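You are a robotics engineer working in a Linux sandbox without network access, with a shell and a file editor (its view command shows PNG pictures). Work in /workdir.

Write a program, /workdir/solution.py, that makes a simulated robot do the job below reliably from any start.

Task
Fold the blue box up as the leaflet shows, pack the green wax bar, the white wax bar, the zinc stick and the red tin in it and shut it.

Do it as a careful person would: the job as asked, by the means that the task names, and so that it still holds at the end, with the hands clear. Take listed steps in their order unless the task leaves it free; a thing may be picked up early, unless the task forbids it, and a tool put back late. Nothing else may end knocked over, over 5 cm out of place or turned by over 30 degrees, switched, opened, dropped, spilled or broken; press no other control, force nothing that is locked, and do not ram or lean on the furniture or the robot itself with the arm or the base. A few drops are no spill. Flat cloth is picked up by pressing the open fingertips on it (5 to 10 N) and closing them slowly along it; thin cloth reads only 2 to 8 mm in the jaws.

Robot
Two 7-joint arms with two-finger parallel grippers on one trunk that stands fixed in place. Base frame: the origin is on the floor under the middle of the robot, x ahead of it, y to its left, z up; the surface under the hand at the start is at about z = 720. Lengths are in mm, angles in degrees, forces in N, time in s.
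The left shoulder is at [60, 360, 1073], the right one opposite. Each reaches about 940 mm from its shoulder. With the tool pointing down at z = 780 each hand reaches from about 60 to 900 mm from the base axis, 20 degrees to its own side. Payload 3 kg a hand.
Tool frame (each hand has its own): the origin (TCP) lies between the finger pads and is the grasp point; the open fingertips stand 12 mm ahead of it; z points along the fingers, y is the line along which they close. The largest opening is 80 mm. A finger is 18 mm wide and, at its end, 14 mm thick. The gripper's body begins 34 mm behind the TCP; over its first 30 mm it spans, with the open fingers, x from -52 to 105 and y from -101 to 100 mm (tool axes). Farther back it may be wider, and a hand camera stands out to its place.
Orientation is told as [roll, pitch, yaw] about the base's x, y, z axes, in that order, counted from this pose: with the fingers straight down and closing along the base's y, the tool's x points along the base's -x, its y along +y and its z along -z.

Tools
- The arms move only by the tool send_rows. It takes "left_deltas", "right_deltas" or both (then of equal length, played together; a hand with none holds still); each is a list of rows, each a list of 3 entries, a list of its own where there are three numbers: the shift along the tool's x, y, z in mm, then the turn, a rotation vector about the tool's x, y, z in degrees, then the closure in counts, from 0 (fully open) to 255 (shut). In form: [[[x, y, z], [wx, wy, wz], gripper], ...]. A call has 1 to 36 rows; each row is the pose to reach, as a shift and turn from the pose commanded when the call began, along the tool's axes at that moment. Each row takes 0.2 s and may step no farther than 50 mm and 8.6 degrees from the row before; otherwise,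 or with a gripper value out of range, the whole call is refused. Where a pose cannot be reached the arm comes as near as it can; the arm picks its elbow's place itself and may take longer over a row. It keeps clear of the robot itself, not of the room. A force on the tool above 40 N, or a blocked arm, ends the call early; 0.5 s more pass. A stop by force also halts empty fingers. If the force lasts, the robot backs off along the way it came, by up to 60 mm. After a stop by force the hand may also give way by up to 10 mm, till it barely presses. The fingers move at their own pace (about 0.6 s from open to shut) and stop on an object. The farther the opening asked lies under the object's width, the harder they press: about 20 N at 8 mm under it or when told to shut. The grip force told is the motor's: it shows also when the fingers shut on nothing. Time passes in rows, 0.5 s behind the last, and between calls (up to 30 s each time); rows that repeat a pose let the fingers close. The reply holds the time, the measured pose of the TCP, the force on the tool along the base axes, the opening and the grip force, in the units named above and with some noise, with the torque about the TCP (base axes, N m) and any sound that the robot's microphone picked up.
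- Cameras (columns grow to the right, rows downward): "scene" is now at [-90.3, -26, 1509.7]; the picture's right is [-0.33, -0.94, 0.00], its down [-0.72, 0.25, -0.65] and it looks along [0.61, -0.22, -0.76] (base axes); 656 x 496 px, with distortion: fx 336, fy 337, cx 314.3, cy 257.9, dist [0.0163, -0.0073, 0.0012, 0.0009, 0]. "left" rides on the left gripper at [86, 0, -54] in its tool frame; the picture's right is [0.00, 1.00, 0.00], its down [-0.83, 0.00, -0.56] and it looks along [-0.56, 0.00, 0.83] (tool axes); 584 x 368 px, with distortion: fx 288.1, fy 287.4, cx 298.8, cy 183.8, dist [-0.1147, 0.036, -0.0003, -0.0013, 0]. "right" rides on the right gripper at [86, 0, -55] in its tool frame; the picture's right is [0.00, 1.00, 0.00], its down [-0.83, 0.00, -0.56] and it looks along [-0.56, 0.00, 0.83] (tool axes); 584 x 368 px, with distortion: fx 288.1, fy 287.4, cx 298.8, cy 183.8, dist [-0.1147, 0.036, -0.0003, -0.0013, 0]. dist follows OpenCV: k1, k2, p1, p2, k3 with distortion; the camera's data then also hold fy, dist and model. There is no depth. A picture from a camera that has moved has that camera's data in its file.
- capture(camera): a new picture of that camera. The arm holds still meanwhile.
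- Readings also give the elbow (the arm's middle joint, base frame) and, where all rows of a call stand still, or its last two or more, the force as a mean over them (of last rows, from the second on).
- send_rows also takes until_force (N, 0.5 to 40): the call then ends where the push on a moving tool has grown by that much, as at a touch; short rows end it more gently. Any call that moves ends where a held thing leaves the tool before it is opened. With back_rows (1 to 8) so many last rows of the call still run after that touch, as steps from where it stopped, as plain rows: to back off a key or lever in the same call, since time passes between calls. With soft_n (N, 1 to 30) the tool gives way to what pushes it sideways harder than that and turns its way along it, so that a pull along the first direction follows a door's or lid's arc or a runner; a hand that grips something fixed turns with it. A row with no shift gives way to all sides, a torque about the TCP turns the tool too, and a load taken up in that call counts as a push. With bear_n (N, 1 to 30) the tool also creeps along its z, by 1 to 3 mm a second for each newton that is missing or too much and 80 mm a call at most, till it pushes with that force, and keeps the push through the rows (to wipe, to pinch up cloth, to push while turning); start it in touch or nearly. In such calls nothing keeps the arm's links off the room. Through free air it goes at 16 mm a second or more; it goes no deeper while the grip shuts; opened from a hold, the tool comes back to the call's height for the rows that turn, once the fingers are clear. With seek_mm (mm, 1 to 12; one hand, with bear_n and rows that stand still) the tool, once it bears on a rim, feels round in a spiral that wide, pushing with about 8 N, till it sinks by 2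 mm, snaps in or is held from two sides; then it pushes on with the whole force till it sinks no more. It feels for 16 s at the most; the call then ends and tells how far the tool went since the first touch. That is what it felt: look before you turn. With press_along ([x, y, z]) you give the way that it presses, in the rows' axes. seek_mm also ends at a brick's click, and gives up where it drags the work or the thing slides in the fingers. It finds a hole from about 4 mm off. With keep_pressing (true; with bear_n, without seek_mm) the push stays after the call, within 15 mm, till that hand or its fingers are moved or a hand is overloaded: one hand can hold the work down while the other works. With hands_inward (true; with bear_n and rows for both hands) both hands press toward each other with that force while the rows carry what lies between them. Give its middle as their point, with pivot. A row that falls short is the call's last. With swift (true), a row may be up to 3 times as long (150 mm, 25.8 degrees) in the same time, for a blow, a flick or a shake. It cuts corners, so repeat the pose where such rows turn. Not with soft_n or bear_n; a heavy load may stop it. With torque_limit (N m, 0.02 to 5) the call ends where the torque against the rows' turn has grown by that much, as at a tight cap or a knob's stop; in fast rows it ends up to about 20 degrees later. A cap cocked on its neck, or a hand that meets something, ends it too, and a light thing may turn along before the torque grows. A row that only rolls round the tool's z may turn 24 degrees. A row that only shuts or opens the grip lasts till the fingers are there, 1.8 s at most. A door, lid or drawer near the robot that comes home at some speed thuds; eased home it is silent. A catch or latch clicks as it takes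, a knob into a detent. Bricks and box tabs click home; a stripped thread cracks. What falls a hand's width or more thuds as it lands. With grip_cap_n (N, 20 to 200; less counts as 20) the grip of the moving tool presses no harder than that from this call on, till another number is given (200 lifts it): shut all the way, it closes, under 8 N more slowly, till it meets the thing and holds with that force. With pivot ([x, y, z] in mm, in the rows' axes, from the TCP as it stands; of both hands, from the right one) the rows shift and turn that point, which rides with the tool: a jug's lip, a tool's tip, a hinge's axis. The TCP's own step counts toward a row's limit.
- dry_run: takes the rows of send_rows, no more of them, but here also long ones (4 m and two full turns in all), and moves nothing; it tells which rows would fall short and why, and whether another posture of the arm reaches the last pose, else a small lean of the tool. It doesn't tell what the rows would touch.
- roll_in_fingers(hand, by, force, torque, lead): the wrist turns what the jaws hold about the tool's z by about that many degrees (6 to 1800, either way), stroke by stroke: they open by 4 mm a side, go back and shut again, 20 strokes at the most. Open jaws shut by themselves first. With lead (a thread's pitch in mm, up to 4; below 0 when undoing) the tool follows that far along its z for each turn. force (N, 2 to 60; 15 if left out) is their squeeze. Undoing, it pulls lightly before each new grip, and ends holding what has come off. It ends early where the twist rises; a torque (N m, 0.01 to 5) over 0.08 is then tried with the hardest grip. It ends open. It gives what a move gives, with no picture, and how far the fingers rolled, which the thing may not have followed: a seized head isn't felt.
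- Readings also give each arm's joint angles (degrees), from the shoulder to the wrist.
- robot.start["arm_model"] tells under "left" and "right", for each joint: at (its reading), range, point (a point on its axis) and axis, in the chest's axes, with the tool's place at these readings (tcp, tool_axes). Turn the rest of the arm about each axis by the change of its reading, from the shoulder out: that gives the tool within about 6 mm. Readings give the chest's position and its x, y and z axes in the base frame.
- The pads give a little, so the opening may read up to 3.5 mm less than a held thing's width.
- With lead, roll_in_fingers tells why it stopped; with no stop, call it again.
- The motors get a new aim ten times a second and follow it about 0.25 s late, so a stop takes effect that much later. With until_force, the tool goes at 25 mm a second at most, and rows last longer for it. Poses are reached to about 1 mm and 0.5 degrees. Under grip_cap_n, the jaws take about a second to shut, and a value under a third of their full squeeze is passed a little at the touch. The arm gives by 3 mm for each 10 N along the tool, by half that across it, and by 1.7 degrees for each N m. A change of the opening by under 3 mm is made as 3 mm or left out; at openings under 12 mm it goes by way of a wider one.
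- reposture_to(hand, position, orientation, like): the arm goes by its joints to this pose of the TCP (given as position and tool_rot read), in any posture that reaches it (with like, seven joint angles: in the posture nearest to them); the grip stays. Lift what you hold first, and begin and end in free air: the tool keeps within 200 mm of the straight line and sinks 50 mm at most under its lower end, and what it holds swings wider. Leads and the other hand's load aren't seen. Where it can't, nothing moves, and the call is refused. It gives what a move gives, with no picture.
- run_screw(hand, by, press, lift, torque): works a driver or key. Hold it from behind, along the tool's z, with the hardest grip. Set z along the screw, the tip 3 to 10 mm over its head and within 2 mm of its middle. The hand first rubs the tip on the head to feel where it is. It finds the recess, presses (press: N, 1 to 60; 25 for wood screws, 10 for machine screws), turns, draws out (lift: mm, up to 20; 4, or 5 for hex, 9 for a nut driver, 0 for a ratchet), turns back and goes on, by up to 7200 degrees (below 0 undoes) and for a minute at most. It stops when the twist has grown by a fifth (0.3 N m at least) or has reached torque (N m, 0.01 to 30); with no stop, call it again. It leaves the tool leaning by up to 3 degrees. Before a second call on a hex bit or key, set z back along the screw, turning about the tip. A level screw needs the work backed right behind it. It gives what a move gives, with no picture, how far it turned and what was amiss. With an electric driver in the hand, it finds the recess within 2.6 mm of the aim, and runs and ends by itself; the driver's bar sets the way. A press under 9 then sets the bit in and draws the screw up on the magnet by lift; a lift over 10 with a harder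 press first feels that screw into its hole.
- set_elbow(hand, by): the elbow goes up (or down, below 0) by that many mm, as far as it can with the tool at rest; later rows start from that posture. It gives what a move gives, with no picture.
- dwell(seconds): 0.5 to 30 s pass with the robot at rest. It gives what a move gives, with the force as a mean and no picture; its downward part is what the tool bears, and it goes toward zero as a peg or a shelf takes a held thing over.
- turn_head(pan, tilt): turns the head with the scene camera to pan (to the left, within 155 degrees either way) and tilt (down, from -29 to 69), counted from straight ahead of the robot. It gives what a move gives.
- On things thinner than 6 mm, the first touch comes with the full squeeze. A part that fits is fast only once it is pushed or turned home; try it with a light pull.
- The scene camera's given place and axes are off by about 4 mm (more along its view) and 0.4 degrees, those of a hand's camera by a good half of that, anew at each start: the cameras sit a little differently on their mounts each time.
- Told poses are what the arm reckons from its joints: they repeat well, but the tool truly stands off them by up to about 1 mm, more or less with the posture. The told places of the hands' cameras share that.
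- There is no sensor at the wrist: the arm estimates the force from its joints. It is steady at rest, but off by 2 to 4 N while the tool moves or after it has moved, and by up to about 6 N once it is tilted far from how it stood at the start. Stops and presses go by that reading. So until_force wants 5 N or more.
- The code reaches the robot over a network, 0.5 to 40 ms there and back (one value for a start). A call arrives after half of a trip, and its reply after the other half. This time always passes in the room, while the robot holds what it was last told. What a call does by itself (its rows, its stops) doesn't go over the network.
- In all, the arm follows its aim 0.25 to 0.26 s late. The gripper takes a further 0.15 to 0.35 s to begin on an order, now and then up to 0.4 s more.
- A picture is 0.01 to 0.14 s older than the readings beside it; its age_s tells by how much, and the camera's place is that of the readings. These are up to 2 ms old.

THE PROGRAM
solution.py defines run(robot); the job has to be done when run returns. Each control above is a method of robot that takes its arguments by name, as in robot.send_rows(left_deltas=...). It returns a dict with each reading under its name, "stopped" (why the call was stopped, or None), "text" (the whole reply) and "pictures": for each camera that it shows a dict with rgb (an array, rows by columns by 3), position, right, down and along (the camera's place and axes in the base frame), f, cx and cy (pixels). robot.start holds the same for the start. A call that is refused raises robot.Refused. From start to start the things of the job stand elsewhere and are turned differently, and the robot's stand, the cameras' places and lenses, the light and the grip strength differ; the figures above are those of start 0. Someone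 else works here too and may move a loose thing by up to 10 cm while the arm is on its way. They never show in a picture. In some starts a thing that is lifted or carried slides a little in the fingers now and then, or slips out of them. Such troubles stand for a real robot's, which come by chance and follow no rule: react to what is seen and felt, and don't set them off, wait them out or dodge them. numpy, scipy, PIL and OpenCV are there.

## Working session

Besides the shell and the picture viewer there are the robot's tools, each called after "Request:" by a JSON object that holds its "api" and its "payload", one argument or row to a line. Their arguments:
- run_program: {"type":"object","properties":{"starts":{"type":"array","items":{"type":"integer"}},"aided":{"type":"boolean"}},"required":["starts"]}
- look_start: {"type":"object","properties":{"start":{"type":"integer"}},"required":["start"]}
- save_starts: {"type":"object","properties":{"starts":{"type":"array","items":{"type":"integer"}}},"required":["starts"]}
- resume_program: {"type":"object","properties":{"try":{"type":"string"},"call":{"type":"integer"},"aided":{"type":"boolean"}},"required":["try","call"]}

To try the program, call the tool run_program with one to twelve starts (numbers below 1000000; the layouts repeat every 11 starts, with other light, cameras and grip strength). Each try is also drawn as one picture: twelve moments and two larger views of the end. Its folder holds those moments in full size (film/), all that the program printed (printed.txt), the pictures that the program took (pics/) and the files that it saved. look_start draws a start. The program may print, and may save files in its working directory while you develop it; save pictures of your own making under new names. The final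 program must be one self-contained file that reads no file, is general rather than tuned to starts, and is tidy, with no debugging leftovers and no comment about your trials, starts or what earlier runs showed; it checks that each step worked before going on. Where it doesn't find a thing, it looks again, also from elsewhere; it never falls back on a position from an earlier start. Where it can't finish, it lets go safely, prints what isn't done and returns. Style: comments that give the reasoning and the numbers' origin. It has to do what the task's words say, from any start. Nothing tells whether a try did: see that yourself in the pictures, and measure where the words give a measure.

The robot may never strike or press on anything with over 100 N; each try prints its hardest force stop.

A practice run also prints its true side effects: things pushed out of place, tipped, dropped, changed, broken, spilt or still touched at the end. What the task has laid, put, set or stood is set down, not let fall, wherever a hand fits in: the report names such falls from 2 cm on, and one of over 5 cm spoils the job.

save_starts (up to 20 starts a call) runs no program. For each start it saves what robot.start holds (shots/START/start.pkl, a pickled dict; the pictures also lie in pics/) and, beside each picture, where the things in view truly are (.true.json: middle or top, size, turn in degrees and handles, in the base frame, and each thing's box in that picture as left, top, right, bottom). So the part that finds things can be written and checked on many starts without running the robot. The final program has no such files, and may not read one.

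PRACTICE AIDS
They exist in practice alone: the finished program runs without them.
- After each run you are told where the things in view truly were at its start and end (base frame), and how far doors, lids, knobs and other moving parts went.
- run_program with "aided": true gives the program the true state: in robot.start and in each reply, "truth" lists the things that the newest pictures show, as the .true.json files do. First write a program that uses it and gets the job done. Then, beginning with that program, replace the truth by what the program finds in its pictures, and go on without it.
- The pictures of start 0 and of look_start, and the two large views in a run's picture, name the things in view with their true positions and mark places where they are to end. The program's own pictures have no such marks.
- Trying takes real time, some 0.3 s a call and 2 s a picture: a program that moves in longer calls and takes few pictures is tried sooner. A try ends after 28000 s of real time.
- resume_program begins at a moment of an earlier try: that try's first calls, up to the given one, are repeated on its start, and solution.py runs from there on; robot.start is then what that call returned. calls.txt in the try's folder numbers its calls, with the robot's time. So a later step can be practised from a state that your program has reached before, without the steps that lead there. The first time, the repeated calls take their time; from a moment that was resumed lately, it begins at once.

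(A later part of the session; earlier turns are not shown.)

View /tmp/a.png

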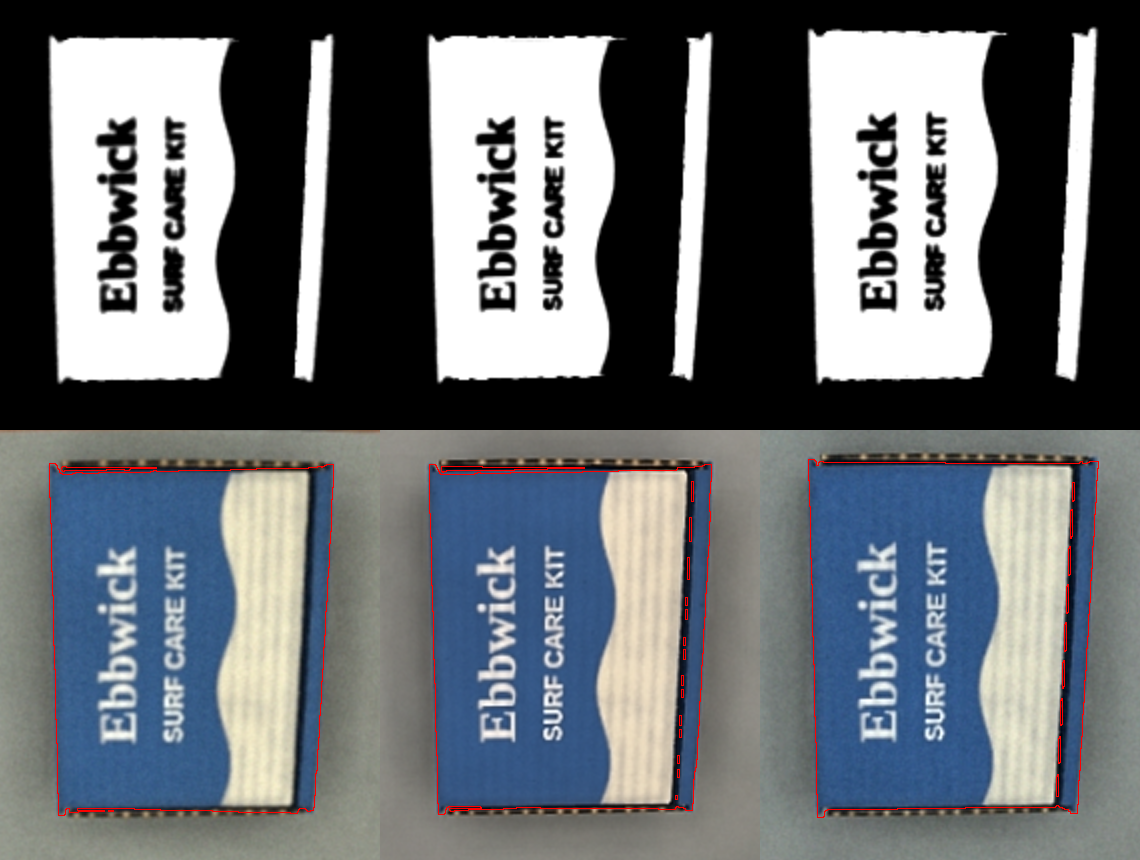

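```bash
cd /workdir && wc -l src/* && cat src/6_job*
```

```text
   79 src/1_head.py
  155 src/2_arm.py
  328 src/3_vision.py
  178 src/4_plan.py
  312 src/5_fold.py
  557 src/6_job.py
 1609 total
# ---------------------------------------------------------------- the job

EYE = 340.0  # from this height the hand camera sees the whole blank, at about 1 mm a pixel


class Job:
    def __init__(self, robot):
        self.robot, self.link = robot, Link(robot)
        self.left, self.right = self.link.left, self.link.right
        self.box, self.table, self.stations, self.picture = Box(), None, None, None
        self.bias = np.zeros(3)  # the right hand camera's offset on its mount, in the tool frame
        self.things = [Thing("green wax bar", (75, 48, 24), "green"),
                       Thing("white wax bar", (75, 48, 24), "white"),
                       Thing("zinc stick", (70, 27, 26), "yellow"),
                       Thing("red tin", (48, 48, 22), "red")]
        self.packed = []

    def until(self, aim, done, act, tries=4):
        """Act until a look shows that the aim is reached."""
        while not done():
            if not tries:
                raise GiveUp(f"could not get {aim}")
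            tries -= 1
            log("==", aim, "t%.0f" % self.link.reply["time"])  # DEV
            try:
                act()
            except Mishap as mishap:
                print(f"Getting {aim}: {mishap}")
                log("MISHAP", str(mishap)[:70], "|", where(mishap))  # DEV
                self.let_go()

    def let_go(self):
        """Unload, open and lift whichever hand is down."""
        for hand in (self.right, self.left):
            for _ in range(3):
                p, R = hand.pose()
                jaw = hand.read("gripper_width")
                if p[2] > TABLE + 165:
                    break
                with suppress(Mishap):
                    hand.move(p + 2 * Z, R, step=4)
                    hand.set_jaw(min(80, jaw + 12) if jaw > 1.5 else 0, grip_cap_n=200)
                    hand.rise(170)
        if self.left.p[1] < 300:
            self.left_aside()

    def left_aside(self):
        """The left hand waits higher than the leaflet stands, out of the camera's view."""
        if norm(self.left.p[:2] - [410, 330]) > 5:
            self.left.fly(np.array([410, 330, 0.0]), upright(-X), height=320)

    def left_away(self):
        """The left hand leaves the whole table to the right one."""
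        if self.left.p[1] < 700:
            self.left_aside()
            self.left.fly(np.array([200, 720, 0.0]), upright(rot(Z, 40) @ -X), height=320)

    # ------------------------------------------------------------ looking

    def overview(self, turn=0):
        """The head camera's picture with both arms out of its way."""
        self.left_away()
        aside = rot(Z, turn - 72)
        self.right.fly([*SHOULDER["right"], 0] + aside @ [440, 0, 0],
                       upright(aside @ rot(Z, 32) @ -X), height=290)
        reply = self.robot.capture(camera="scene")
        keep(reply, "scene", "scene", self)  # DEV
        return reply["pictures"]["scene"]

    def photograph(self, point, camera_side):
        """The right hand's picture from straight over that point, the fingers tipped aside."""
        R = leaning(camera_side, -22)
        p = [*point[:2], TABLE + EYE] + 22 * camera_side - R @ CAMERA
        ray = p[:2] - SHOULDER["right"]
        p[:2] = SHOULDER["right"] + ray * np.clip(norm(ray), 370, 700) / norm(ray)  # within reach
        self.right.fly(p, R, 80)
        reply = self.robot.capture(camera="right")
        keep(reply, "right", "hand", self)  # DEV
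        self.picture = Picture(reply["pictures"]["right"], R @ self.bias)
        for k in (-1, 1):  # the pale fingers could pass for the white bar
            self.picture.paint_over(p + [[x, k * y, z] for x in (-11, 11) for y, z in (
                (38, 6), (57, 6), (74, -34), (38, -34))] @ R.T)
        return self.picture

    def easier(self, point, camera_side):
        """That side or its opposite, whichever twists the right wrist less."""
        return min(camera_side, -camera_side,
                   key=lambda side: abs(self.right.twist(point, upright(side))))

    def look(self, *bent):
        """Measure the box from above. If it is not where it was, search for it."""
        box = self.box
        y = 170 if "lid flap" in bent else 50  # from afar, a half raised flap would look flat
        for attempt in range(4):
            known, middle = dict(box.state), box.at(0, y)
            picture = self.photograph(middle, self.easier(middle, box.axes[:, 0]))
            found = box.fit(picture, bent)
            report(self, picture)  # DEV
            if found and norm(box.at(0, y) - middle) < 30:
                return
            if not found:
                box.state = known
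                box.search(Picture(self.overview()) if attempt == 2 else picture, 45)
        raise GiveUp("the box does not look as it should")

    def look_for(self, thing, trail=()):
        """Measure a thing from straight above: where it was, along its trail, or anywhere."""
        table, free = self.table, self.table.room > 10
        for place in (thing.place, *trail, None):
            if place is None:
                views = (Picture(self.overview(turn)) for turn in (0, -35))
                if not any(thing.spot(view, table, free) for view in views):
                    break
                place = thing.place
            for _ in range(2):
                side = rot(Z, bearing(place[:2] - SHOULDER["right"])) @ -Y
                picture = self.photograph(place, side)
                if not thing.spot(picture, table, free & (norm(GRID - place) < 150)):
                    break
                thing.measure(picture)
                report_thing(thing)  # DEV
                if norm(thing.place - place) < 35:
                    return
                place = thing.place
        raise GiveUp(f"the {thing.name} is nowhere to be seen")

    def survey(self):
        """Find everything with the head camera, and learn how the hand camera sits."""
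        box = self.box
        for turn in (0, -35, 25):
            data = self.overview(turn)
            scene = Picture(data)
            hidden = hidden_by_arms(scene, self.link)
            box.search(scene, 180)
            box.refine(scene, ["x", "y", "yaw"], (2, 2, 1, 1))
            table = Table(scene, hidden, box)
            for thing in self.things:
                thing.spot(scene, table, table.room > 0)
            missing = [thing.name for thing in self.things if thing.place is None]
            missing += ["blue box"] * int(box.agreement(scene) < 0.55)
            if not missing:
                break
        else:
            raise GiveUp("not found: " + ", ".join(missing))
        from_head = box.at(0, 50)
        self.until("the hand camera checked", self.calibrate, self.look)
        error = box.at(0, 50) - from_head
        self.table = Table(Picture(data, error), hidden, box) if norm(error) < 20 else table
        self.table.set_apart(self.things)
        self.stations = self.table.choose_stations()
        log("station", np.unique(list(self.stations.values()), axis=0).tolist(), "bias", self.bias, "head error", error)  # DEV

    def calibrate(self):
        """Seen with the hand turned half round, the blank shifts by twice the camera's offset.

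        Its known size tells the camera's height.
        """
        box, seen = self.box, []
        middle = box.at(0, 50)
        side = -self.easier(middle, box.axes[:, 0])
        twist = self.right.twist(middle, upright(side))
        side = rot(Z, np.clip(twist, -140, 140) - twist) @ side
        for camera_side in (side, -side):
            picture = self.photograph(middle, camera_side)
            box.refine(picture, ["x", "y", "z", "yaw"], (6, 5, 4, 3, 2, 1, 1, 1))
            seen.append(box.at(0, 50))
            agreement, box.state["z"] = box.agreement(picture), 0.0
            if agreement < 0.7:
                return False
        true = np.array([*np.mean(seen, axis=0)[:2], TABLE])
        if norm(true - seen[1]) > 18:
            return False
        self.bias = self.right.R.T @ (true - seen[1])
        box.state["x"] += true[0] - seen[1][0]
        box.state["y"] += true[1] - seen[1][1]
        return True

    # ------------------------------------------------------------ moving things

    def carry(self, thing, goal, camera_side=None, by_ends=False):
        """Take a thing that was just measured, and set its foot down at the goal.

        It travels just high enough to pass the box's walls.
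        """
        hand, width = self.right, thing.size[0 if by_ends else 1]
        x, y, _ = self.box.axes.T @ (thing.place - self.box.at(0, 0))
        boxed = abs(x) < HALF_X and abs(y) < HALF_Y and self.box["front wall"] > 45
        start = thing.place + CARD * Z * (abs(x) < 130 and -155 < y < 266)
        ray = start[:2] - SHOULDER["right"]
        jaw = min(80, width + (8 if boxed else 22))
        rims = np.vstack([other.place + other.rim(other.yaw)
                          for other in self.things if other is not thing])
        # Taken by its ends, the stick is set so close to the back wall that the hand has to
        # lean away from the lid.
        lean = -15 if by_ends else 0
        last = -45 if camera_side is None else hand.twist(goal, upright(camera_side))

        def cost(R):
            fingers = [start + k * (jaw / 2 + 8) * R[:, 1] for k in (-1, 1)]
            clear = min(norm(rims - finger).min() for finger in fingers)
            twist = hand.twist(start, R)
            across_reach = abs(R[:2, 1] @ ray) / norm(ray) * short_of(760, norm(ray))
            return (abs(twist - last) + 50 * short_of(clear, 16) + 50 * short_of(145, abs(twist))
                    + 20 * across_reach)

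        yaws = range(0, 360, 15) if thing.round else thing.yaw + 90 * by_ends + np.array([0, 180])
        R = min((upright(rot(Z, yaw) @ X) for yaw in yaws), key=cost)
        first = hand.twist(start, R)
        if camera_side is None:
            last = np.clip(first, -100, 100)
            # Beyond its upright reach the hand leans toward its shoulder.
            lean = 25 * ramp(norm(ray), 750, 810) * -np.sign(R[:2, 0] @ ray)
        R = leaning(R[:, 0], lean)
        grip = 16 * Z - 7 * R[:, 2]  # the fingertips stay 11 mm over the thing's foot
        hand.fly(start + grip, R, jaw, height=170)
        hand.move(start + grip + 30 * Z)
        if hand.lower_to(start + grip) > 4:
            raise Mishap(f"the fingers met something beside the {thing.name}")
        hand.move(None, None, width - 10, hold=6, grip_cap_n=20)
        held = hand.read("gripper_width")
        log("grip", held, hand.read("gripper_force"))  # DEV
        if abs(held + 1.5 - width) > 4:
            raise Mishap(f"the jaws did not get the {thing.name}")

        way = self.table.choose_way(thing.place, np.array([*goal[:2], TABLE]))
        x, y, _ = ((way - self.box.at(0, 0)) @ self.box.axes).T
        past_lid = self.box["back wall"] > 10 and ((abs(x) < 210) & (y > 60)).any()
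        height = 165 if past_lid else 49 if self.box["left side"] + self.box["right side"] > 20 else 36
        swing = last + bearing(goal[:2] - SHOULDER["right"]) - first - bearing(ray)
        turns = [rot(Z, k * swing) for k in np.linspace(0, 1, len(way))]
        poses = [(p + turn @ grip + height * Z, turn @ R) for p, turn in zip(way, turns)]
        try:
            hand.move(*poses[0], step=12, holding=True)
            hand.path(poses[1:], step=25, turn=6, hold=1, holding=True)
            if hand.read("gripper_width") < held - 4:
                raise Mishap(f"the {thing.name} slipped out of the fingers")
            # A touch well above the goal means that something lies under it.
            short = hand.lower_to(goal + turns[-1] @ grip)
            log("set", thing.name, "short %.1f" % short, hand.read("gripper_width"))  # DEV
            if short > 12:
                hand.path(poses[::-1], step=25, turn=6, holding=True)
                raise Mishap(f"there is no room for the {thing.name} where it should go")
        except Mishap:
            if hand.read("gripper_width") > held - 4:
                hand.lower_to(np.array([*hand.p[:2], TABLE + grip[2]]))
            raise
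        finally:
            thing.place = np.array([*hand.pose()[0][:2], TABLE])
            thing.trail = way[::-4]
        thing.yaw += swing
        hand.move(None, None, held + 6, hold=3)
        hand.move(hand.p + 30 * Z, step=10)
        hand.rise(170)

    def clear_way(self, name):
        """Plan the box's route to that panel's station, and set things aside that are in the way."""
        route = self.table.choose_route(self.box_pose(), self.stations[name])
        coming = dict(list(self.stations.items())[list(WORK).index(name):])
        loose = [thing for thing in self.things if thing not in self.packed]
        for thing in loose:
            def parking():
                others = [other for other in loose if other is not thing]
                return self.table.choose_parking(thing, others, route, coming)

            def parked():
                self.left_away()
                self.look_for(thing, thing.trail)
                return parking() is None

            if parking() is not None:
                self.until(f"the {thing.name} out of the way", parked,
                           lambda: self.carry(thing, parking()))
        return route

    def box_pose(self):
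        return np.array([self.box["x"], self.box["y"], self.box["yaw"]])

    def tow(self, name):
        """Slide the box toward a station, by a side wall or, while it is flat, by its slots."""
        hand, box = self.right, self.box
        route = self.clear_way(name)
        walls = [x * HALF_X for side, x in SIDES.items() if box[f"{side} side"] > 70]
        flat, middle, ey = not walls, box.at(0, 0), box.axes[:, 1]
        spot = box.at(0, -62, CARD) if flat else box.at(walls[0], 0, 44)  # above what is packed
        swings = route[:, 2] - box["yaw"]
        swings += flat * np.clip(swings, -3, 3)  # the fingers' play in the slots
        frames = [(np.array([x, y, TABLE]), rot(Z, swing)) for (x, y, _), swing in zip(route, swings)]

        def stretch(side):
            """How far the wrist can follow the route, and how easily."""
            twists = np.abs([hand.twist(origin + turn @ (spot - middle), upright(turn @ side))
                             for origin, turn in frames])
            return np.cumprod(twists < 135).sum(), -twists.max()

        side = max(ey, -ey, key=stretch)
        frames = frames[:stretch(side)[0]]
        if flat:
            # Trailing fingertips slide, and leading ones dig in; but the wrist needs room.
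            origin, turn = frames[-1]
            forward = (origin + turn @ (spot - middle) - spot) @ ey < -2 * abs(swings[-1])
            lean = -22 if forward and norm(box.at(0, -145)[:2] - SHOULDER["right"]) > 370 else 22
            hand.hold_down(spot, side, lean * side @ ey, 76, 11, height=170)
        else:
            hand.fly(spot, upright(side), 30, height=170)
            hand.move(spot + 25 * Z)
            hand.lower_to(spot)
            hand.move(None, None, 0, hold=5, grip_cap_n=20)
        way = [(origin + turn @ (hand.p - middle), turn @ hand.R) for origin, turn in frames]
        try:
            hand.path(way, step=12, turn=4, hold=1, until_force=26)
        finally:
            reached = np.argmin([norm(p - hand.pose()[0]) for p, _ in way])
            box.state.update(zip(("x", "y", "yaw"), route[reached]))
        note(hand, "towed")  # DEV
        hand.set_jaw(max(hand.jaw, 30))
        hand.rise(130)

    def ready_for(self, name):
        """Whether the box lies nearly as well for the work on that panel as at its station."""
        pose, station = self.box_pose(), self.stations[name]
        return (norm((pose - station)[:2]) < 20 and abs(wrap(pose[2] - station[2])) < 7
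                and self.table.lack(pose, name) < self.table.lack(station, name) + 12)

    def settle(self, name):
        """Make sure, from the newest look, that the box is ready and nothing lies near it."""
        def tow_and_look():
            try:
                self.tow(name)
            except Mishap:
                self.let_go()
            self.look()

        x, y, _ = np.moveaxis((GRID - self.box.at(0, 0)) @ self.box.axes, -1, 0)
        near = (abs(x) < 200) & (abs(y - 60) < 280) & (self.table.room > 25)
        picture = self.picture
        for thing in self.things:
            seen = Thing(thing.name, thing.size, thing.colour)
            if (thing not in self.packed and seen.spot(picture, self.table, near, 0.27)
                    and norm(seen.place - thing.place) > 25):
                self.left_away()
                self.look_for(thing, [seen.place])
                self.clear_way(name)
        self.until("the box to where both arms reach it", lambda: self.ready_for(name),
                   tow_and_look, tries=10)

    # ------------------------------------------------------------ the leaflet's steps

    def fold(self, name, along, final, enough, hold):
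        """Bend a panel to the final angle, until it rests at no less than enough.

        The right hand works that far along its crease; the left one pins the blank at y = hold.
        """
        box, starts = self.box, 2
        ears = [ear for ear in EARS if PANELS[ear].parent == name]

        def camera_side():
            if PANELS[name].out[0]:
                return box.axes[:, 1]  # away from the left hand
            return self.easier(box.at(*PANELS[name].hinge), box.axes[:, 0])

        def done():
            self.left_aside()
            self.look(name, *ears)
            return box[name] >= enough

        def act():
            nonlocal starts
            self.settle(name)
            if starts and box[name] < 65:
                # From above, a started panel looks much like a flat one, so the grip has to tell.
                held = start_fold(self.right, box, name, along, camera_side())
                starts = 0 if held else starts - 1
                return
            starts = 2
            self.left_aside()
            waiting = box.at(0, 200), upright(camera_side()), 0, 130
            self.right.fly(*waiting)
            lean = 15 if hold < -50 else 5
            self.left.hold_down(box.at(0, hold, CARD), -box.axes[:, 1], lean, 80, 29)
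            push_over(self.right, box, name, along, camera_side(), final)
            self.right.fly(*waiting)

        self.until(f"the {name} folded up", done, act, tries=12)

    def raise_sides(self):
        self.clear_way("left side")
        for side in SIDES:
            self.fold(f"{side} side", 45 * Y, 152, 85, -100)

    def fold_ears(self, end):
        box, names = self.box, [f"{side} {end} ear" for side in SIDES]

        def done():
            self.left_aside()
            self.look(*names)
            return min(box[name] for name in names) >= 78

        def act():
            due = [name for name in WORK if name in names and box[name] < 78]
            self.settle(due[0])
            self.left_aside()
            if end == "front":
                self.right.hold_down(box.at(0, 135, CARD), box.axes[:, 1], 15, 80, 22)
            else:
                self.hold_front_wall()
            for name in filter(self.ready_for, due):
                fold_ear(self.left if end == "front" else self.right, box, name.split()[0], end)

        self.until(f"the {end} ears folded in", done, act, tries=5)

    def hold_front_wall(self, lean=36):
        """The left hand pins the tray by its doubled front wall, leaning out of the other's way.

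        The fingertips hold on the wall's outer edge, but would slide off its inner one.
        """
        box, ey = self.box, self.box.axes[:, 1]
        self.right.fly(box.at(0, 170), upright(box.axes[:, 0]), height=200)
        top = box.at(0, -HALF_Y - WALL * cos(box["front wall"]), WALL + CARD)
        self.left.hold_down(top + 1.5 * ey, -ey, lean, 80)
        note(self.left, "wall top")  # DEV

    def lock_front_wall(self):
        box, pressed = self.box, False

        def standing():
            return box["front wall"] > 80 and box["inner wall"] > 80

        def done():
            self.left_aside()
            self.look("front wall")
            return standing() and pressed

        def act():
            nonlocal pressed
            pressed = False
            self.settle("front wall")
            self.left_aside()
            if standing():  # a push on the wall's top clicks the tabs home
                self.hold_front_wall(lean=0)
                pressed = True
            elif box["inner wall"] < 15:
                # The wall top is too narrow to stay flat, so the bend centres on its middle.
                self.right.fly(box.at(0, 200), upright(box.axes[:, 1]), height=130)
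                start_fold(self.left, box, "inner wall", 0 * X, box.axes[:, 0], 5)
            else:
                roll_front_wall(self.left, self.right, box)

        self.until("the front wall rolled over and locked", done, act, tries=8)

    def fold_lid(self):
        """Wings and flap are creased against the table, before the back wall lifts them off it."""
        box = self.box
        self.fold("right lid wing", 52 * Y, 158, 89, 0)
        self.fold("left lid wing", 55 * Y, 158, 89, -20)  # the right forearm comes nearer here
        self.fold("lid flap", 0 * X, 102, 50, 0)
        self.clear_way("back wall")

        def done():
            self.left_aside()
            self.look("back wall")
            return box["back wall"] > 27

        def act():
            self.settle("back wall")
            self.left_aside()
            self.hold_front_wall()
            raise_back_wall(self.right, box)

        self.until("the back wall raised", done, act)

    def pack(self):
        """The bars lie along the sides, the stick along the back, the tin between the bars."""
        box = self.box
        green, white, stick, tin = self.things
        self.left_away()

        def put(thing, x, y, camera_side, by_ends=False):
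            def done():
                self.look()
                self.look_for(thing, thing.trail)
                askew = wrap(2 * (thing.yaw - box["yaw"] - 90 * (not by_ends))) / 2
                return norm(thing.place - box.at(x, y)) < 6 and (thing.round or abs(askew) < 7)

            def act():
                self.carry(thing, box.at(x, y, CARD), box.axes @ camera_side, by_ends)

            self.until(f"the {thing.name} packed", done, act, tries=5)
            self.packed.append(thing)

        def parted():
            self.look()
            for bar in (green, white):
                self.look_for(bar)
            return (white.place - green.place) @ box.axes[:, 0] > 103

        def part_bars():
            hand, gap = self.right, (green.place + white.place) / 2 + 27 * Z
            hand.fly(gap, upright(box.axes[:, 1]), 0, height=170)
            hand.move(gap + 25 * Z)
            if hand.lower_to(gap) > 4:
                raise Mishap("the fingers did not get between the wax bars")
            hand.path([(None, None, jaw) for jaw in (8, 14, 20, 26, 33)], hold=2)
            hand.set_jaw(20)
            hand.rise(170)

        # The fingers need room beside the bars, so these are pushed apart afterwards.
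        put(green, -42, -11, Y)
        put(white, 42, -11, Y)
        self.until("the wax bars pushed apart", parted, part_bars)
        lane = ((green.place + white.place) / 2 - box.at(0, 0)) @ box.axes[:, 0]
        put(stick, 0, 46, Y, by_ends=True)
        put(tin, lane, -11, X)

    def shut(self):
        box = self.box

        def done():
            self.left_aside()
            self.look("back wall")
            return box["back wall"] + box["lid"] > 173

        def act():
            self.settle("back wall")
            self.left_aside()
            shut_lid(self.right, self.left, box)

        self.until("the lid shut", done, act)

    def steps(self):
        return [("find the box and the things", self.survey),
                ("raise the sides", self.raise_sides),
                ("fold the front ears in", lambda: self.fold_ears("front")),
                ("roll the front wall over", self.lock_front_wall),
                ("fold the back ears in", lambda: self.fold_ears("back")),
                ("fold the wings, the flap and the back wall", self.fold_lid),
                ("pack the four things", self.pack),
                ("shut the lid", self.shut)]


def run(robot):
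    robot = spy(robot)  # DEV
    job = Job(robot)
    steps = job.steps()
    steps = resume(job, steps)  # DEV
    try:
        while steps:
            checkpoint(job, steps)  # DEV
            steps[0][1]()
            steps.pop(0)
        print("The box is folded, packed and shut.")
    except (GiveUp, Mishap, robot.Refused) as trouble:
        print(f"Stopped: {trouble}. Not done: " + "; ".join(name for name, _ in steps) + ".")
        log(traceback.format_exc())  # DEV
    try:
        job.let_go()
    except (Mishap, robot.Refused) as trouble:
        print(f"The hands could not be moved clear: {trouble}")
```

```bash
cd /workdir && cat src/1_head.py src/2_arm.py src/3_vision.py
```

```text
"""Fold the blue mailer box, pack four things in it and shut it.

The leaflet's way: sides up, front ears in, front wall up and rolled over until
its tabs sit in the floor's slots, back ears in, back wall up, wings and flap
folded, lid shut with wings and flap inside.

A crease keeps only about 0.6 of the angle it was bent to, so a panel that has
to stand by itself is bent to some 150 degrees. The flap is left springy on
purpose: wedged against the front wall, it is what holds the lid shut.

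Units are mm, degrees, N and s. Box frame: origin on the table under the middle
of the floor, y toward the lid, z up.
"""
import re
from contextlib import suppress

import cv2
import numpy as np
from scipy.ndimage import distance_transform_edt, label, map_coordinates
from scipy.optimize import minimize
from scipy.spatial import KDTree
from scipy.spatial.transform import Rotation

TABLE = 720.0
X, Y, Z = np.eye(3)
SHOULDER = {"left": np.array([60.0, 360.0]), "right": np.array([60.0, -360.0])}
TIP, FINGER = 12.0, 14.0  # a fingertip's lead over the TCP, and its thickness
DOWN = np.diag([-1.0, 1.0, -1.0])  # the tool's axes at roll = pitch = yaw = 0
CAMERA = np.array([86.0, 0.0, -55.0])  # the hand camera, in the tool frame
GIVE = np.array([0.3, 0.3, 0.42])  # how far an arm and the card under it yield, mm per N
SET_TIME = 7.0  # a held crease takes its set with a time constant of about 3 s


class Mishap(Exception):
    """A step went wrong in a way that a new look and another go may mend."""


class OutOfReach(Mishap):
    """The arm cannot get to a pose from the posture it is in."""


class GiveUp(Exception):
    """The job cannot be finished."""


def sin(angle):
    return np.sin(np.radians(angle))


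def cos(angle):
    return np.cos(np.radians(angle))


def bearing(v):
    return np.degrees(np.arctan2(v[1], v[0]))


def wrap(angle):
    return (angle + 180) % 360 - 180


def norm(v):
    return np.linalg.norm(v, axis=-1)


def rot(axis, angle):
    return cv2.Rodrigues(np.radians(angle) * np.asarray(axis, float))[0]


def upright(camera_side):
    """Tool axes with the fingers straight down and the hand camera on that side."""
    return np.stack([camera_side, np.cross(-Z, camera_side), -Z], axis=1)


def leaning(camera_side, angle):
    """As upright, with the wrist leaning toward the camera's side by that angle."""
    return upright(camera_side) @ rot(Y, -angle)


# ---------------------------------------------------------------- the arms

class Link:
    """The robot, its newest readings and its two hands."""

    def __init__(self, robot):
        self.robot, self.reply = robot, robot.start
        self.left, self.right = Hand(self, "left"), Hand(self, "right")


class Hand:
    """One arm, driven by poses in the base frame: (p, R, jaw) is its command."""

    def __init__(self, link, name):
        self.link, self.robot, self.name = link, link.robot, name
        self.side = 1 if name == "right" else -1
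        self.p, self.R = self.pose()
        self.jaw = self.read("gripper_width")
        self.zero = np.zeros(3)

    def read(self, what):
        return self.link.reply[f"{self.name}_{what}"]

    def pose(self):
        turn = Rotation.from_euler("xyz", self.read("tool_rot"), degrees=True)
        return np.array(self.read("position"), float), turn.as_matrix() @ DOWN

    def point(self, in_tool):
        """Where a point of the tool is measured to be."""
        p, R = self.pose()
        return p + R @ in_tool

    def tare(self):
        self.zero = np.array(self.read("contact_force"), float)

    def force(self):
        return self.read("contact_force") - self.zero

    def path(self, way, step=40.0, turn=8.0, hold=0, holding=False, **options):
        """Go through poses (p, R, jaw); R and jaw may be None or left out.

        Card that gives way between the jaws also reads as a held thing leaving
        the tool, so that stop counts as a mishap only when holding is set.
        """
        poses = [(self.p, self.R, self.jaw)]
        for goal in way:
            p0, R0, _ = last = poses[-1]
            p, R, jaw = (old if new is None else new
                         for new, old in zip((*goal, None, None), last))
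            swing = Rotation.from_matrix(R0.T @ R).as_rotvec(degrees=True)
            count = int(max(1, np.ceil(norm(p - p0) / step), np.ceil(norm(swing) / turn)))
            poses += [(p0 + (p - p0) * k, R0 @ rot(swing, k), jaw)
                      for k in np.arange(1, count + 1) / count]
        poses = poses[1:] + poses[-1:] * hold
        while poses:
            batch = poses[:36]
            rows = [[(self.R.T @ (p - self.p)).tolist(),
                     Rotation.from_matrix(self.R.T @ R).as_rotvec(degrees=True).tolist(),
                     int(round(np.clip(255 * (1 - jaw / 80), 0, 255)))] for p, R, jaw in batch]
            reply = self.robot.send_rows(**{self.name + "_deltas": rows}, **options)
            self.link.reply = reply
            self.p, self.R, self.jaw = batch[-1]
            played = len(batch)
            if reply["stopped"] or "out of reach" in reply["text"]:
                self.p, self.R = self.pose()
                why = reply["stopped"]
                row = re.search(r"row (\d+).*held thing", why or "")
                if holding or not row:
                    self.jaw = self.jaw if holding else self.read("gripper_width")
                    raise Mishap(why) if why else OutOfReach(f"the {self.name} arm falls short")
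                played = max(1, int(row.group(1)) - 1)
            poses = poses[played:]

    def move(self, p, R=None, jaw=None, **options):
        self.path([(p, R, jaw)], **options)

    def set_jaw(self, jaw, **options):
        """Open or shut on the spot; the first row lasts until the fingers are there."""
        self.move(None, None, jaw, hold=2, **options)
        return self.read("gripper_width")

    def dwell(self, seconds):
        self.link.reply = self.robot.dwell(seconds=seconds)

    def press(self, force):
        """Settle on a push straight down, with no sideways load left."""
        for trial in range(4):
            lack = force * Z - self.force()
            if trial and abs(lack[2]) < 2.5 and norm(lack[:2]) < 3.5:
                break
            self.move(self.p - GIVE * lack, step=4, hold=2)

    def hold_down(self, point, camera_side, lean, jaw, force=24.0, height=110.0):
        """Pin the card to the table with the fingertips, the wrist leaning out of the way."""
        R, corner = leaning(camera_side, lean), np.array([9 * np.sign(lean), 0, TIP])
        p = point - R @ corner
        self.fly(p + 70 * Z, R, jaw, height)
        self.move(p + 8 * Z, hold=2)
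        self.tare()
        self.move(p - 2 * Z, step=3, hold=2)
        self.press(force)
        if abs(self.point(corner)[2] - point[2]) > 6:
            raise Mishap(f"the {self.name} hand found no hold on the box")

    def lower_to(self, p):
        """Go down to p, or until the load touches; tell how far short of p that was."""
        try:
            self.move(p, step=5, hold=1, holding=True, until_force=7)
        except Mishap as mishap:
            if "force on the tool changed" not in str(mishap):
                raise
        return self.pose()[0][2] - p[2]

    def rise(self, height):
        """Take off any push gently, then go straight up to that height over the table."""
        p = self.pose()[0]
        if p[2] - self.p[2] > 2:
            self.move(p + 4 * Z, step=4)
        if self.p[2] < TABLE + height - 1:
            with suppress(OutOfReach):  # the next flight finds another posture
                self.move(np.array([*self.p[:2], TABLE + height]))

    def twist(self, p, R):
        """How far that pose turns the last joint from the middle of its +-164 degrees.

        The hand is mounted 45 degrees off that middle.
        """
        Q = R @ DOWN
        yaw = bearing([Q[0, 0] + Q[1, 1], Q[1, 0] - Q[0, 1]])
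        return wrap(yaw - bearing(p[:2] - SHOULDER[self.name]) - 45 * self.side)

    def fly(self, p, R, jaw=None, height=110.0):
        """Travel at that height to the spot over p, and leave the descent to the caller.

        The posture asked for swings the elbow outward, so the two wrists can
        work close together.
        """
        self.rise(min(height, 130))
        if jaw is not None and abs(jaw - self.read("gripper_width")) > 1.5:
            self.move(None, None, jaw, grip_cap_n=200)
        top = np.array([*p[:2], max(p[2], TABLE + height)])
        swing = self.side * bearing(p[:2] - SHOULDER[self.name])
        like = [swing - 35, 25, 35, 120, -21, 35, -45 - self.side * self.twist(p, R)]
        angles = Rotation.from_matrix(R @ DOWN).as_euler("xyz", degrees=True)
        try:
            self.link.reply = self.robot.reposture_to(
                hand=self.name, position=top.tolist(), orientation=angles.tolist(), like=like)
        except self.robot.Refused:  # close to the shoulder, rows reach where this does not
            self.move(top, R)
        self.p, self.R = top, R
        if self.link.reply["stopped"]:
            self.p, self.R = self.pose()
            raise Mishap(self.link.reply["stopped"])


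# ---------------------------------------------------------------- pictures

class Picture:
    """A camera picture with its colours scaled so that the grey table reads 1, 1, 1."""

    def __init__(self, data, bias=0.0):
        self.data = data
        self.eye = np.array(data["position"], float) + bias
        self.axes = np.array([data["right"], data["down"], data["along"]], float)
        rgb = np.asarray(data["rgb"], np.float32) + 4
        grey = (rgb.min(2) > 0.72 * rgb.max(2)) & (rgb.mean(2) > 85) & (rgb.mean(2) < 225)
        self.rgb = rgb / (np.median(rgb[grey], axis=0) if grey.any() else 150)
        red, green, blue = self.shares()
        # The card's blue share tops its red share by 0.3; teal cloth has as much green as blue.
        self.blue = ramp(blue - red, 0.05, 0.21) * ramp(blue - green, 0.02, 0.05)

    def shares(self):
        return np.moveaxis(self.rgb / self.rgb.sum(2, keepdims=True), 2, 0)

    def project(self, points):
        d = (points - self.eye) @ self.axes.T
        x, y = np.moveaxis(np.clip(d[..., :2] / np.maximum(d[..., 2:], 1), -2, 2), -1, 0)
        k1, k2, p1, p2, k3 = self.data["dist"]
        r2 = x * x + y * y
        k = 1 + r2 * (k1 + r2 * (k2 + r2 * k3))
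        u = x * k + 2 * p1 * x * y + p2 * (r2 + 2 * x * x)
        v = y * k + p1 * (r2 + 2 * y * y) + 2 * p2 * x * y
        return np.stack([self.data["f"] * u + self.data["cx"],
                         self.data["fy"] * v + self.data["cy"]], axis=-1)

    def paint_over(self, points):
        """Black out what those points enclose."""
        cv2.fillConvexPoly(self.rgb, cv2.convexHull(np.int32(self.project(points))), (0.1,) * 3)

    def sample(self, image, points):
        """The image's values where those points show, and 0 outside the picture."""
        u, v = np.moveaxis(self.project(points), -1, 0)
        return map_coordinates(image.astype(np.float32, copy=False), [v, u], order=1)


def ramp(value, low, high):
    return np.clip((value - low) / (high - low), 0, 1)


# Maps of the table top cover all that lies in front of the robot.
CELL, CORNER = 3.0, np.array([150.0, -1150.0])
GRID = np.stack(np.meshgrid(np.arange(CORNER[0], 1650, CELL), np.arange(CORNER[1], 750, CELL),
                            [TABLE], indexing="ij"), axis=-1)[:, :, 0]


def stamp(polygons, shape, corner):
    """A map that is 1 inside those convex polygons."""
    image = np.zeros(shape, np.float32)
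    for polygon in polygons:
        cells = (polygon[:, :2] - corner)[:, ::-1] / CELL
        cv2.fillConvexPoly(image, np.round(16 * cells).astype(np.int32), 1, shift=4)
    return image


def best_match(evidence, template_at, yaws, region=1):
    """The score, x, y and yaw at which a turned template suits a map best."""
    found = []
    for yaw in yaws:
        score = cv2.filter2D(evidence, -1, template_at(yaw), borderType=cv2.BORDER_CONSTANT)
        score *= region
        cell = np.unravel_index(score.argmax(), score.shape)
        found.append((score[cell], *GRID[cell][:2], float(yaw)))
    return max(found)


# ---------------------------------------------------------------- the box

CARD = 3.0  # the creases lie at half of this thickness
HALF_X, HALF_Y, WALL, LID = 91.5, 69.0, 39.0, 128.0


class Panel:
    """A panel of the flat blank: its outline runs along its crease and out from it."""

    def __init__(self, parent, hinge, out, outline, along=X):
        self.parent, self.hinge, self.out = parent, np.array([*hinge, CARD / 2]), out
        self.width = max(w for _, w in outline)
        self.outline = np.array([self.hinge + s * along + w * out for s, w in outline])


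def even(*half):
    return [*half, *((-s, w) for s, w in reversed(half))]


# The blank as measured in pictures of it lying flat.
SIDES = {"left": -1, "right": 1}
PANELS = {
    "floor": Panel(None, (0, -HALF_Y), Y, even((HALF_X, 0), (HALF_X, 2 * HALF_Y))),
    "front wall": Panel("floor", (0, -HALF_Y), -Y, even((92.5, 0), (92.5, WALL))),
    "wall top": Panel("front wall", (0, -108), -Y, even((89, 0), (89, 7))),
    "inner wall": Panel("wall top", (0, -115), -Y, even((89, 0), (86.5, 37))),
    "back wall": Panel("floor", (0, HALF_Y), Y, even((92.5, 0), (92.5, WALL))),
    "lid": Panel("back wall", (0, 108), Y, even((87, 0), (87, LID))),
    "lid flap": Panel("lid", (0, 236), Y, even((82, 0), (70, 30))),
}
for _side, _x in SIDES.items():
    PANELS[f"{_side} side"] = Panel("floor", (_x * HALF_X, 0), _x * X,
                                    even((66.5, 0), (66.5, WALL)), Y)
    PANELS[f"{_side} tab"] = Panel("inner wall", (_x * 50, -152), -Y, even((18, 0), (18, 3)))
    PANELS[f"{_side} lid wing"] = Panel("lid", (_x * 87, 108), _x * X, [
        (5, 0), (9, 10), (18, 19), (41, 31), (110, 31), (121, 0)], Y)
    for _end, _y, _w in (("front", -1, 50), ("back", 1, 46)):
        PANELS[f"{_side} {_end} ear"] = Panel(f"{_side} side", (_x * HALF_X, _y * 66.5), _y * Y, [
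            (3.5, 0), (3.5, _w), (25, _w), (37.5, _w - 15), (37.5, 0)], _x * X)

# Creases that bend together, with the shapes they pass through from flat to finished.
SHAPES = {
    "front wall": (("front wall", "wall top", "inner wall"),
                   [(0, 0, 0), (0, 1, 8), (0, 3, 19), (12, 8, 28), (28, 18, 38), (42, 35, 45),
                    (54, 52, 55), (68, 62, 62), (89, 85, 96)]),
    "back wall": (("back wall", "lid"),
                  [*((k, 0) for k in range(0, 54, 3)), *((54, k) for k in range(0, 57, 3)),
                   *((k, k + 3) for k in range(54, 90, 2))]),
}
EARS = [name for name in PANELS if name.endswith("ear")]


class Box:
    """What is known of the box: x, y, z, yaw and the angle of each crease."""

    def __init__(self):
        self.state = dict.fromkeys(["x", "y", "z", "yaw", *PANELS], 0.0)

    def __getitem__(self, name):
        return self.state[name]

    @property
    def axes(self):
        return rot(Z, self["yaw"])

    def at(self, x, y, z=0.0):
        """A point of the box frame in the base frame."""
        return [self["x"], self["y"], TABLE + self["z"]] + self.axes @ [x, y, z]

    def sheets(self):
        """Each panel's outline and normal in the base frame."""
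        frames = {None: (self.axes, self.at(0, 0))}
        for name, panel in PANELS.items():
            R, origin = frames[panel.parent]
            bend = rot([panel.out[1], -panel.out[0], 0], self[name])
            R, origin = frames[name] = R @ bend, origin + R @ (panel.hinge - bend @ panel.hinge)
            yield origin + panel.outline @ R.T, R[:, 2]

    def render(self, picture):
        """Where the picture should be blue: on the card's faces, but not on its cut edges."""
        fine, (rows, columns), layers = 3, picture.blue.shape, []
        for name, (outline, normal) in zip(PANELS, self.sheets()):
            half = normal * CARD / 2 * np.sign(normal @ (picture.eye - outline[0]))
            pixels = picture.project(np.vstack([outline + half, outline - half]))
            pixels = np.round(16 * ((pixels + 0.5) * fine - 0.5)).astype(np.int32)
            level = round((outline[:, 2].mean() - TABLE - self["z"]) / 18)
            rim = 255 if name in ("front wall", "wall top", "back wall", "lid") else 0  # creases
            layers += [(level, rim, cv2.convexHull(pixels)), (level, 255, pixels[:len(outline)])]
        image = np.zeros((rows * fine, columns * fine), np.uint8)
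        for _, shade, pixels in sorted(layers, key=lambda layer: layer[:2]):
            cv2.fillConvexPoly(image, pixels, shade, shift=4)
        return cv2.resize(image, (columns, rows), interpolation=cv2.INTER_AREA) / np.float32(255)

    def render_with(self, picture, name, value):
        kept, self.state[name] = self[name], value
        image = self.render(picture)
        self.state[name] = kept
        return image

    def search(self, picture, spread):
        """Find the box anywhere in the picture, turned by up to that much from its last yaw."""
        plan = [outline - self.at(0, 0) for outline, _ in self.sheets()]

        def template(turn):
            return stamp([p @ rot(Z, turn).T for p in plan], (191, 191), -95 * CELL)

        evidence = picture.sample(1.6 * picture.blue - 0.6, GRID + CARD * Z)
        _, x, y, turn = best_match(evidence, template, np.arange(-spread, spread + 1, 5))
        self.state.update(x=x, y=y, yaw=self["yaw"] + turn)

    def scan(self, picture, name):
        """Try a crease in every shape it can rest in; tell which pixels that can change."""
        angles = np.arange(-6.0, 112, 2)
        if name in EARS:  # they are straight until their side is bent far in, which splays them
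            angles = np.arange(-44.0, 112, 2) if self[PANELS[name].parent] > 70 else np.zeros(1)
        names, shapes = SHAPES.get(name, ([name], angles[:, None]))
        images = []
        for shape in shapes:
            self.state.update(zip(names, shape))
            images.append(self.render(picture))
        best = np.argmin([np.square(image - picture.blue).sum() for image in images])
        self.state.update(zip(names, shapes[best]))
        return cv2.dilate(np.ptp(images, axis=0), np.ones((15, 15))) > 0.5

    def refine(self, picture, names, blurs, trusted=True):
        """Gauss-Newton on the blurred edges; those that a hand hides show no edge to pull at."""
        for blur in blurs:
            def soft(image):
                return cv2.GaussianBlur(image, (0, 0), blur)

            seen, drawn = soft(picture.blue), soft(self.render(picture))
            near = (seen > 0.04) & (seen < 0.96) & trusted
            miss = (seen - drawn)[near]
            weight = np.clip(1 - (miss / 0.8) ** 2, 0, 1)
            slope = np.array([
                soft(self.render_with(picture, name, self[name] + 0.7)
                     - self.render_with(picture, name, self[name] - 0.7))[near] / 1.4
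                for name in names]) * weight
            damping = 0.02 * np.eye(len(names))
            for name, change in zip(names, np.linalg.solve(slope @ slope.T + damping,
                                                           slope @ (miss * weight))):
                self.state[name] += np.clip(change, -3 * blur, 3 * blur)

    def fit(self, picture, bent):
        """Fit pose and angles, and tell whether that came off; bent creases may be anywhere."""
        unsure = np.any([self.scan(picture, name) for name in bent], axis=0)
        self.refine(picture, ["x", "y", "yaw"], (8, 8, 6, 4, 3, 2, 2), ~unsure)
        for name in bent:
            self.scan(picture, name)
        # Panels that stand inside the outline show too little to be followed all the time.
        loose = [name for name in PANELS if name in bent or abs(self[name]) > 10
                 and not name.endswith(("ear", "top", "inner wall"))]
        self.refine(picture, ["x", "y", "yaw", *loose], (2, 1.5, 1, 1))
        return self.agreement(picture) > 0.62  # the shut lid's print hides a quarter

    def agreement(self, picture):
        """The share of the expected edges that show within 2 pixels."""
        def edges(image, size):
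            return cv2.morphologyEx(np.uint8(image > 0.5), cv2.MORPH_GRADIENT, np.ones((size, size)))

        drawn = edges(self.render(picture), 2)
        return (drawn & edges(picture.blue, 5)).sum() / max(drawn.sum(), 200)


# ---------------------------------------------------------------- the four things

class Thing:
    """A thing to pack: its size, its colour, and where it was seen last."""

    def __init__(self, name, size, colour):
        self.name, self.size, self.colour = name, np.array(size, float), colour
        self.round = size[0] == size[1]
        self.radius = size[0] / 2 if self.round else norm(self.size[:2]) / 2
        self.place, self.yaw = None, 0.0
        self.trail = ()  # where it was carried last, in case it fell on the way

    def rim(self, yaw, grow=0.0):
        """Points around the top, counted from its middle and pushed out by that much."""
        angles = np.arange(0, 360, 4)
        rays = np.stack([cos(angles), sin(angles), 0 * angles], axis=1)
        if not self.round:
            rays /= abs(rays).max(axis=1, keepdims=True)
        return rays * (self.size / 2 + grow) @ rot(Z, yaw).T

    def own_colour(self, picture):
        red, green, blue = picture.shares()
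        if self.colour == "green":
            return ramp(green - np.maximum(red, blue), 0.015, 0.05)
        if self.colour == "yellow":  # the wooden floor is redder
            return ramp(green - blue, 0.07, 0.15) * ramp(abs(red - green - 0.07), 0.1, 0.06)
        if self.colour == "red":  # the wooden floor is yellower
            return ramp(red - green, 0.1, 0.22) * ramp(green - blue, 0.1, 0.07)
        # White is what is lighter than the table within 100 mm of it.
        light = picture.rgb.min(2)
        window = 2 * min(int(100 * picture.data["f"] / (picture.eye[2] - TABLE)), 100) + 1
        grey = np.float32((light > 0.8 * picture.rgb.max(2)) & (abs(light - 1.05) < 0.35))
        wide = (2 * window,) * 2  # where colour hides the table, the grey farther out stands in
        ground = np.where(grey, light, cv2.blur(light * grey, wide) / cv2.blur(grey + 1e-3, wide))
        ground = cv2.medianBlur(np.uint8(np.clip(100 * ground, 85, 255)), window)
        return ramp(100 * light / ground, 1.08, 1.25) * ramp(green - blue, 0.05, 0.03)

    def spot(self, picture, table, region, least=0.17):
        """Look for it in that region of the table; tell whether it is there."""
        def template(yaw):
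            # Twice the weight on the surround keeps a corner of something larger from scoring.
            top, gap, outer = (stamp([self.rim(yaw, grow)], (51, 51), -25 * CELL)
                               for grow in (0, 9, 18))
            return top / top.sum() - 2 * (outer - gap) / (outer - gap).sum()

        level = GRID + 0.6 * self.size[2] * Z
        # Each top has print near its middle, which a bright patch of table has not.
        light = picture.sample(cv2.blur(picture.rgb.mean(2), (2, 2)), level)
        contrast = cv2.morphologyEx(light, cv2.MORPH_GRADIENT, np.ones((9, 9)))
        evidence = picture.sample(self.own_colour(picture), level) * (table.edge > 0)
        score, x, y, yaw = best_match(evidence, template, [0] if self.round else range(0, 180, 15),
                                      region & (table.edge > 0) & (contrast > 0.15))
        self.contrast = contrast[tuple(np.int32(((x, y) - CORNER) / CELL))]  # DEV
        self.score = score  # DEV
        # Print covers up to two thirds of a top.
        if score > least:
            self.place, self.yaw = np.array([x, y, TABLE]), yaw
        return score > least

    def measure(self, picture):
        """Fit the outline of the top's coloured part in a picture from close above.

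        A carton has a wavy navy band along one edge, which hardly shows against the
        box. It is a little greener, and that helps to tell which edge it lies along.
        """
        red, green, blue = picture.shares()
        top = ramp(red - blue, 0.03, 0.2) if self.round else self.own_colour(picture)
        navy = picture.blue * ramp(green - 0.6 * red - 0.4 * blue, 0, 0.025)
        band = np.linspace([-0.45, -0.4, 0], [0.45, -0.4, 0], 60) * self.size

        def mean(image, points, pose):
            middle = np.array([*pose[:2], TABLE + self.size[2]])
            return picture.sample(image, middle + points @ rot(Z, pose[2]).T).mean(axis=-1)

        def fitted(pose):
            for spread in (8, 3):
                grows = spread * np.array([-1, -0.6, -0.2, 0.2, 0.6, 1])
                rims = np.array([self.rim(0, grow) for grow in grows])
                if not self.round:
                    wave = self.size[1] * (0.04 * cos(500 * rims[..., 0] / self.size[0]) - 0.27)
                    rims[..., 1] = np.maximum(rims[..., 1], wave - grows[:, None])
                found = minimize(lambda pose: np.sign(grows) @ mean(top, rims, pose), pose,
                                 method="Nelder-Mead", options={
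                                     "initial_simplex": pose + spread / 2 * np.eye(4, 3),
                                     "xatol": 0.1, "fatol": 1})
                pose = found.x
            return found.fun - 0.5 * mean(navy, band, pose), *pose

        fits = sorted(fitted(np.array([*self.place[:2], self.yaw + turn])) for turn in (0, 180))
        self.margin = fits[1][0] - fits[0][0]  # DEV
        _, x, y, self.yaw = fits[0]
        self.place = np.array([x, y, TABLE])
```

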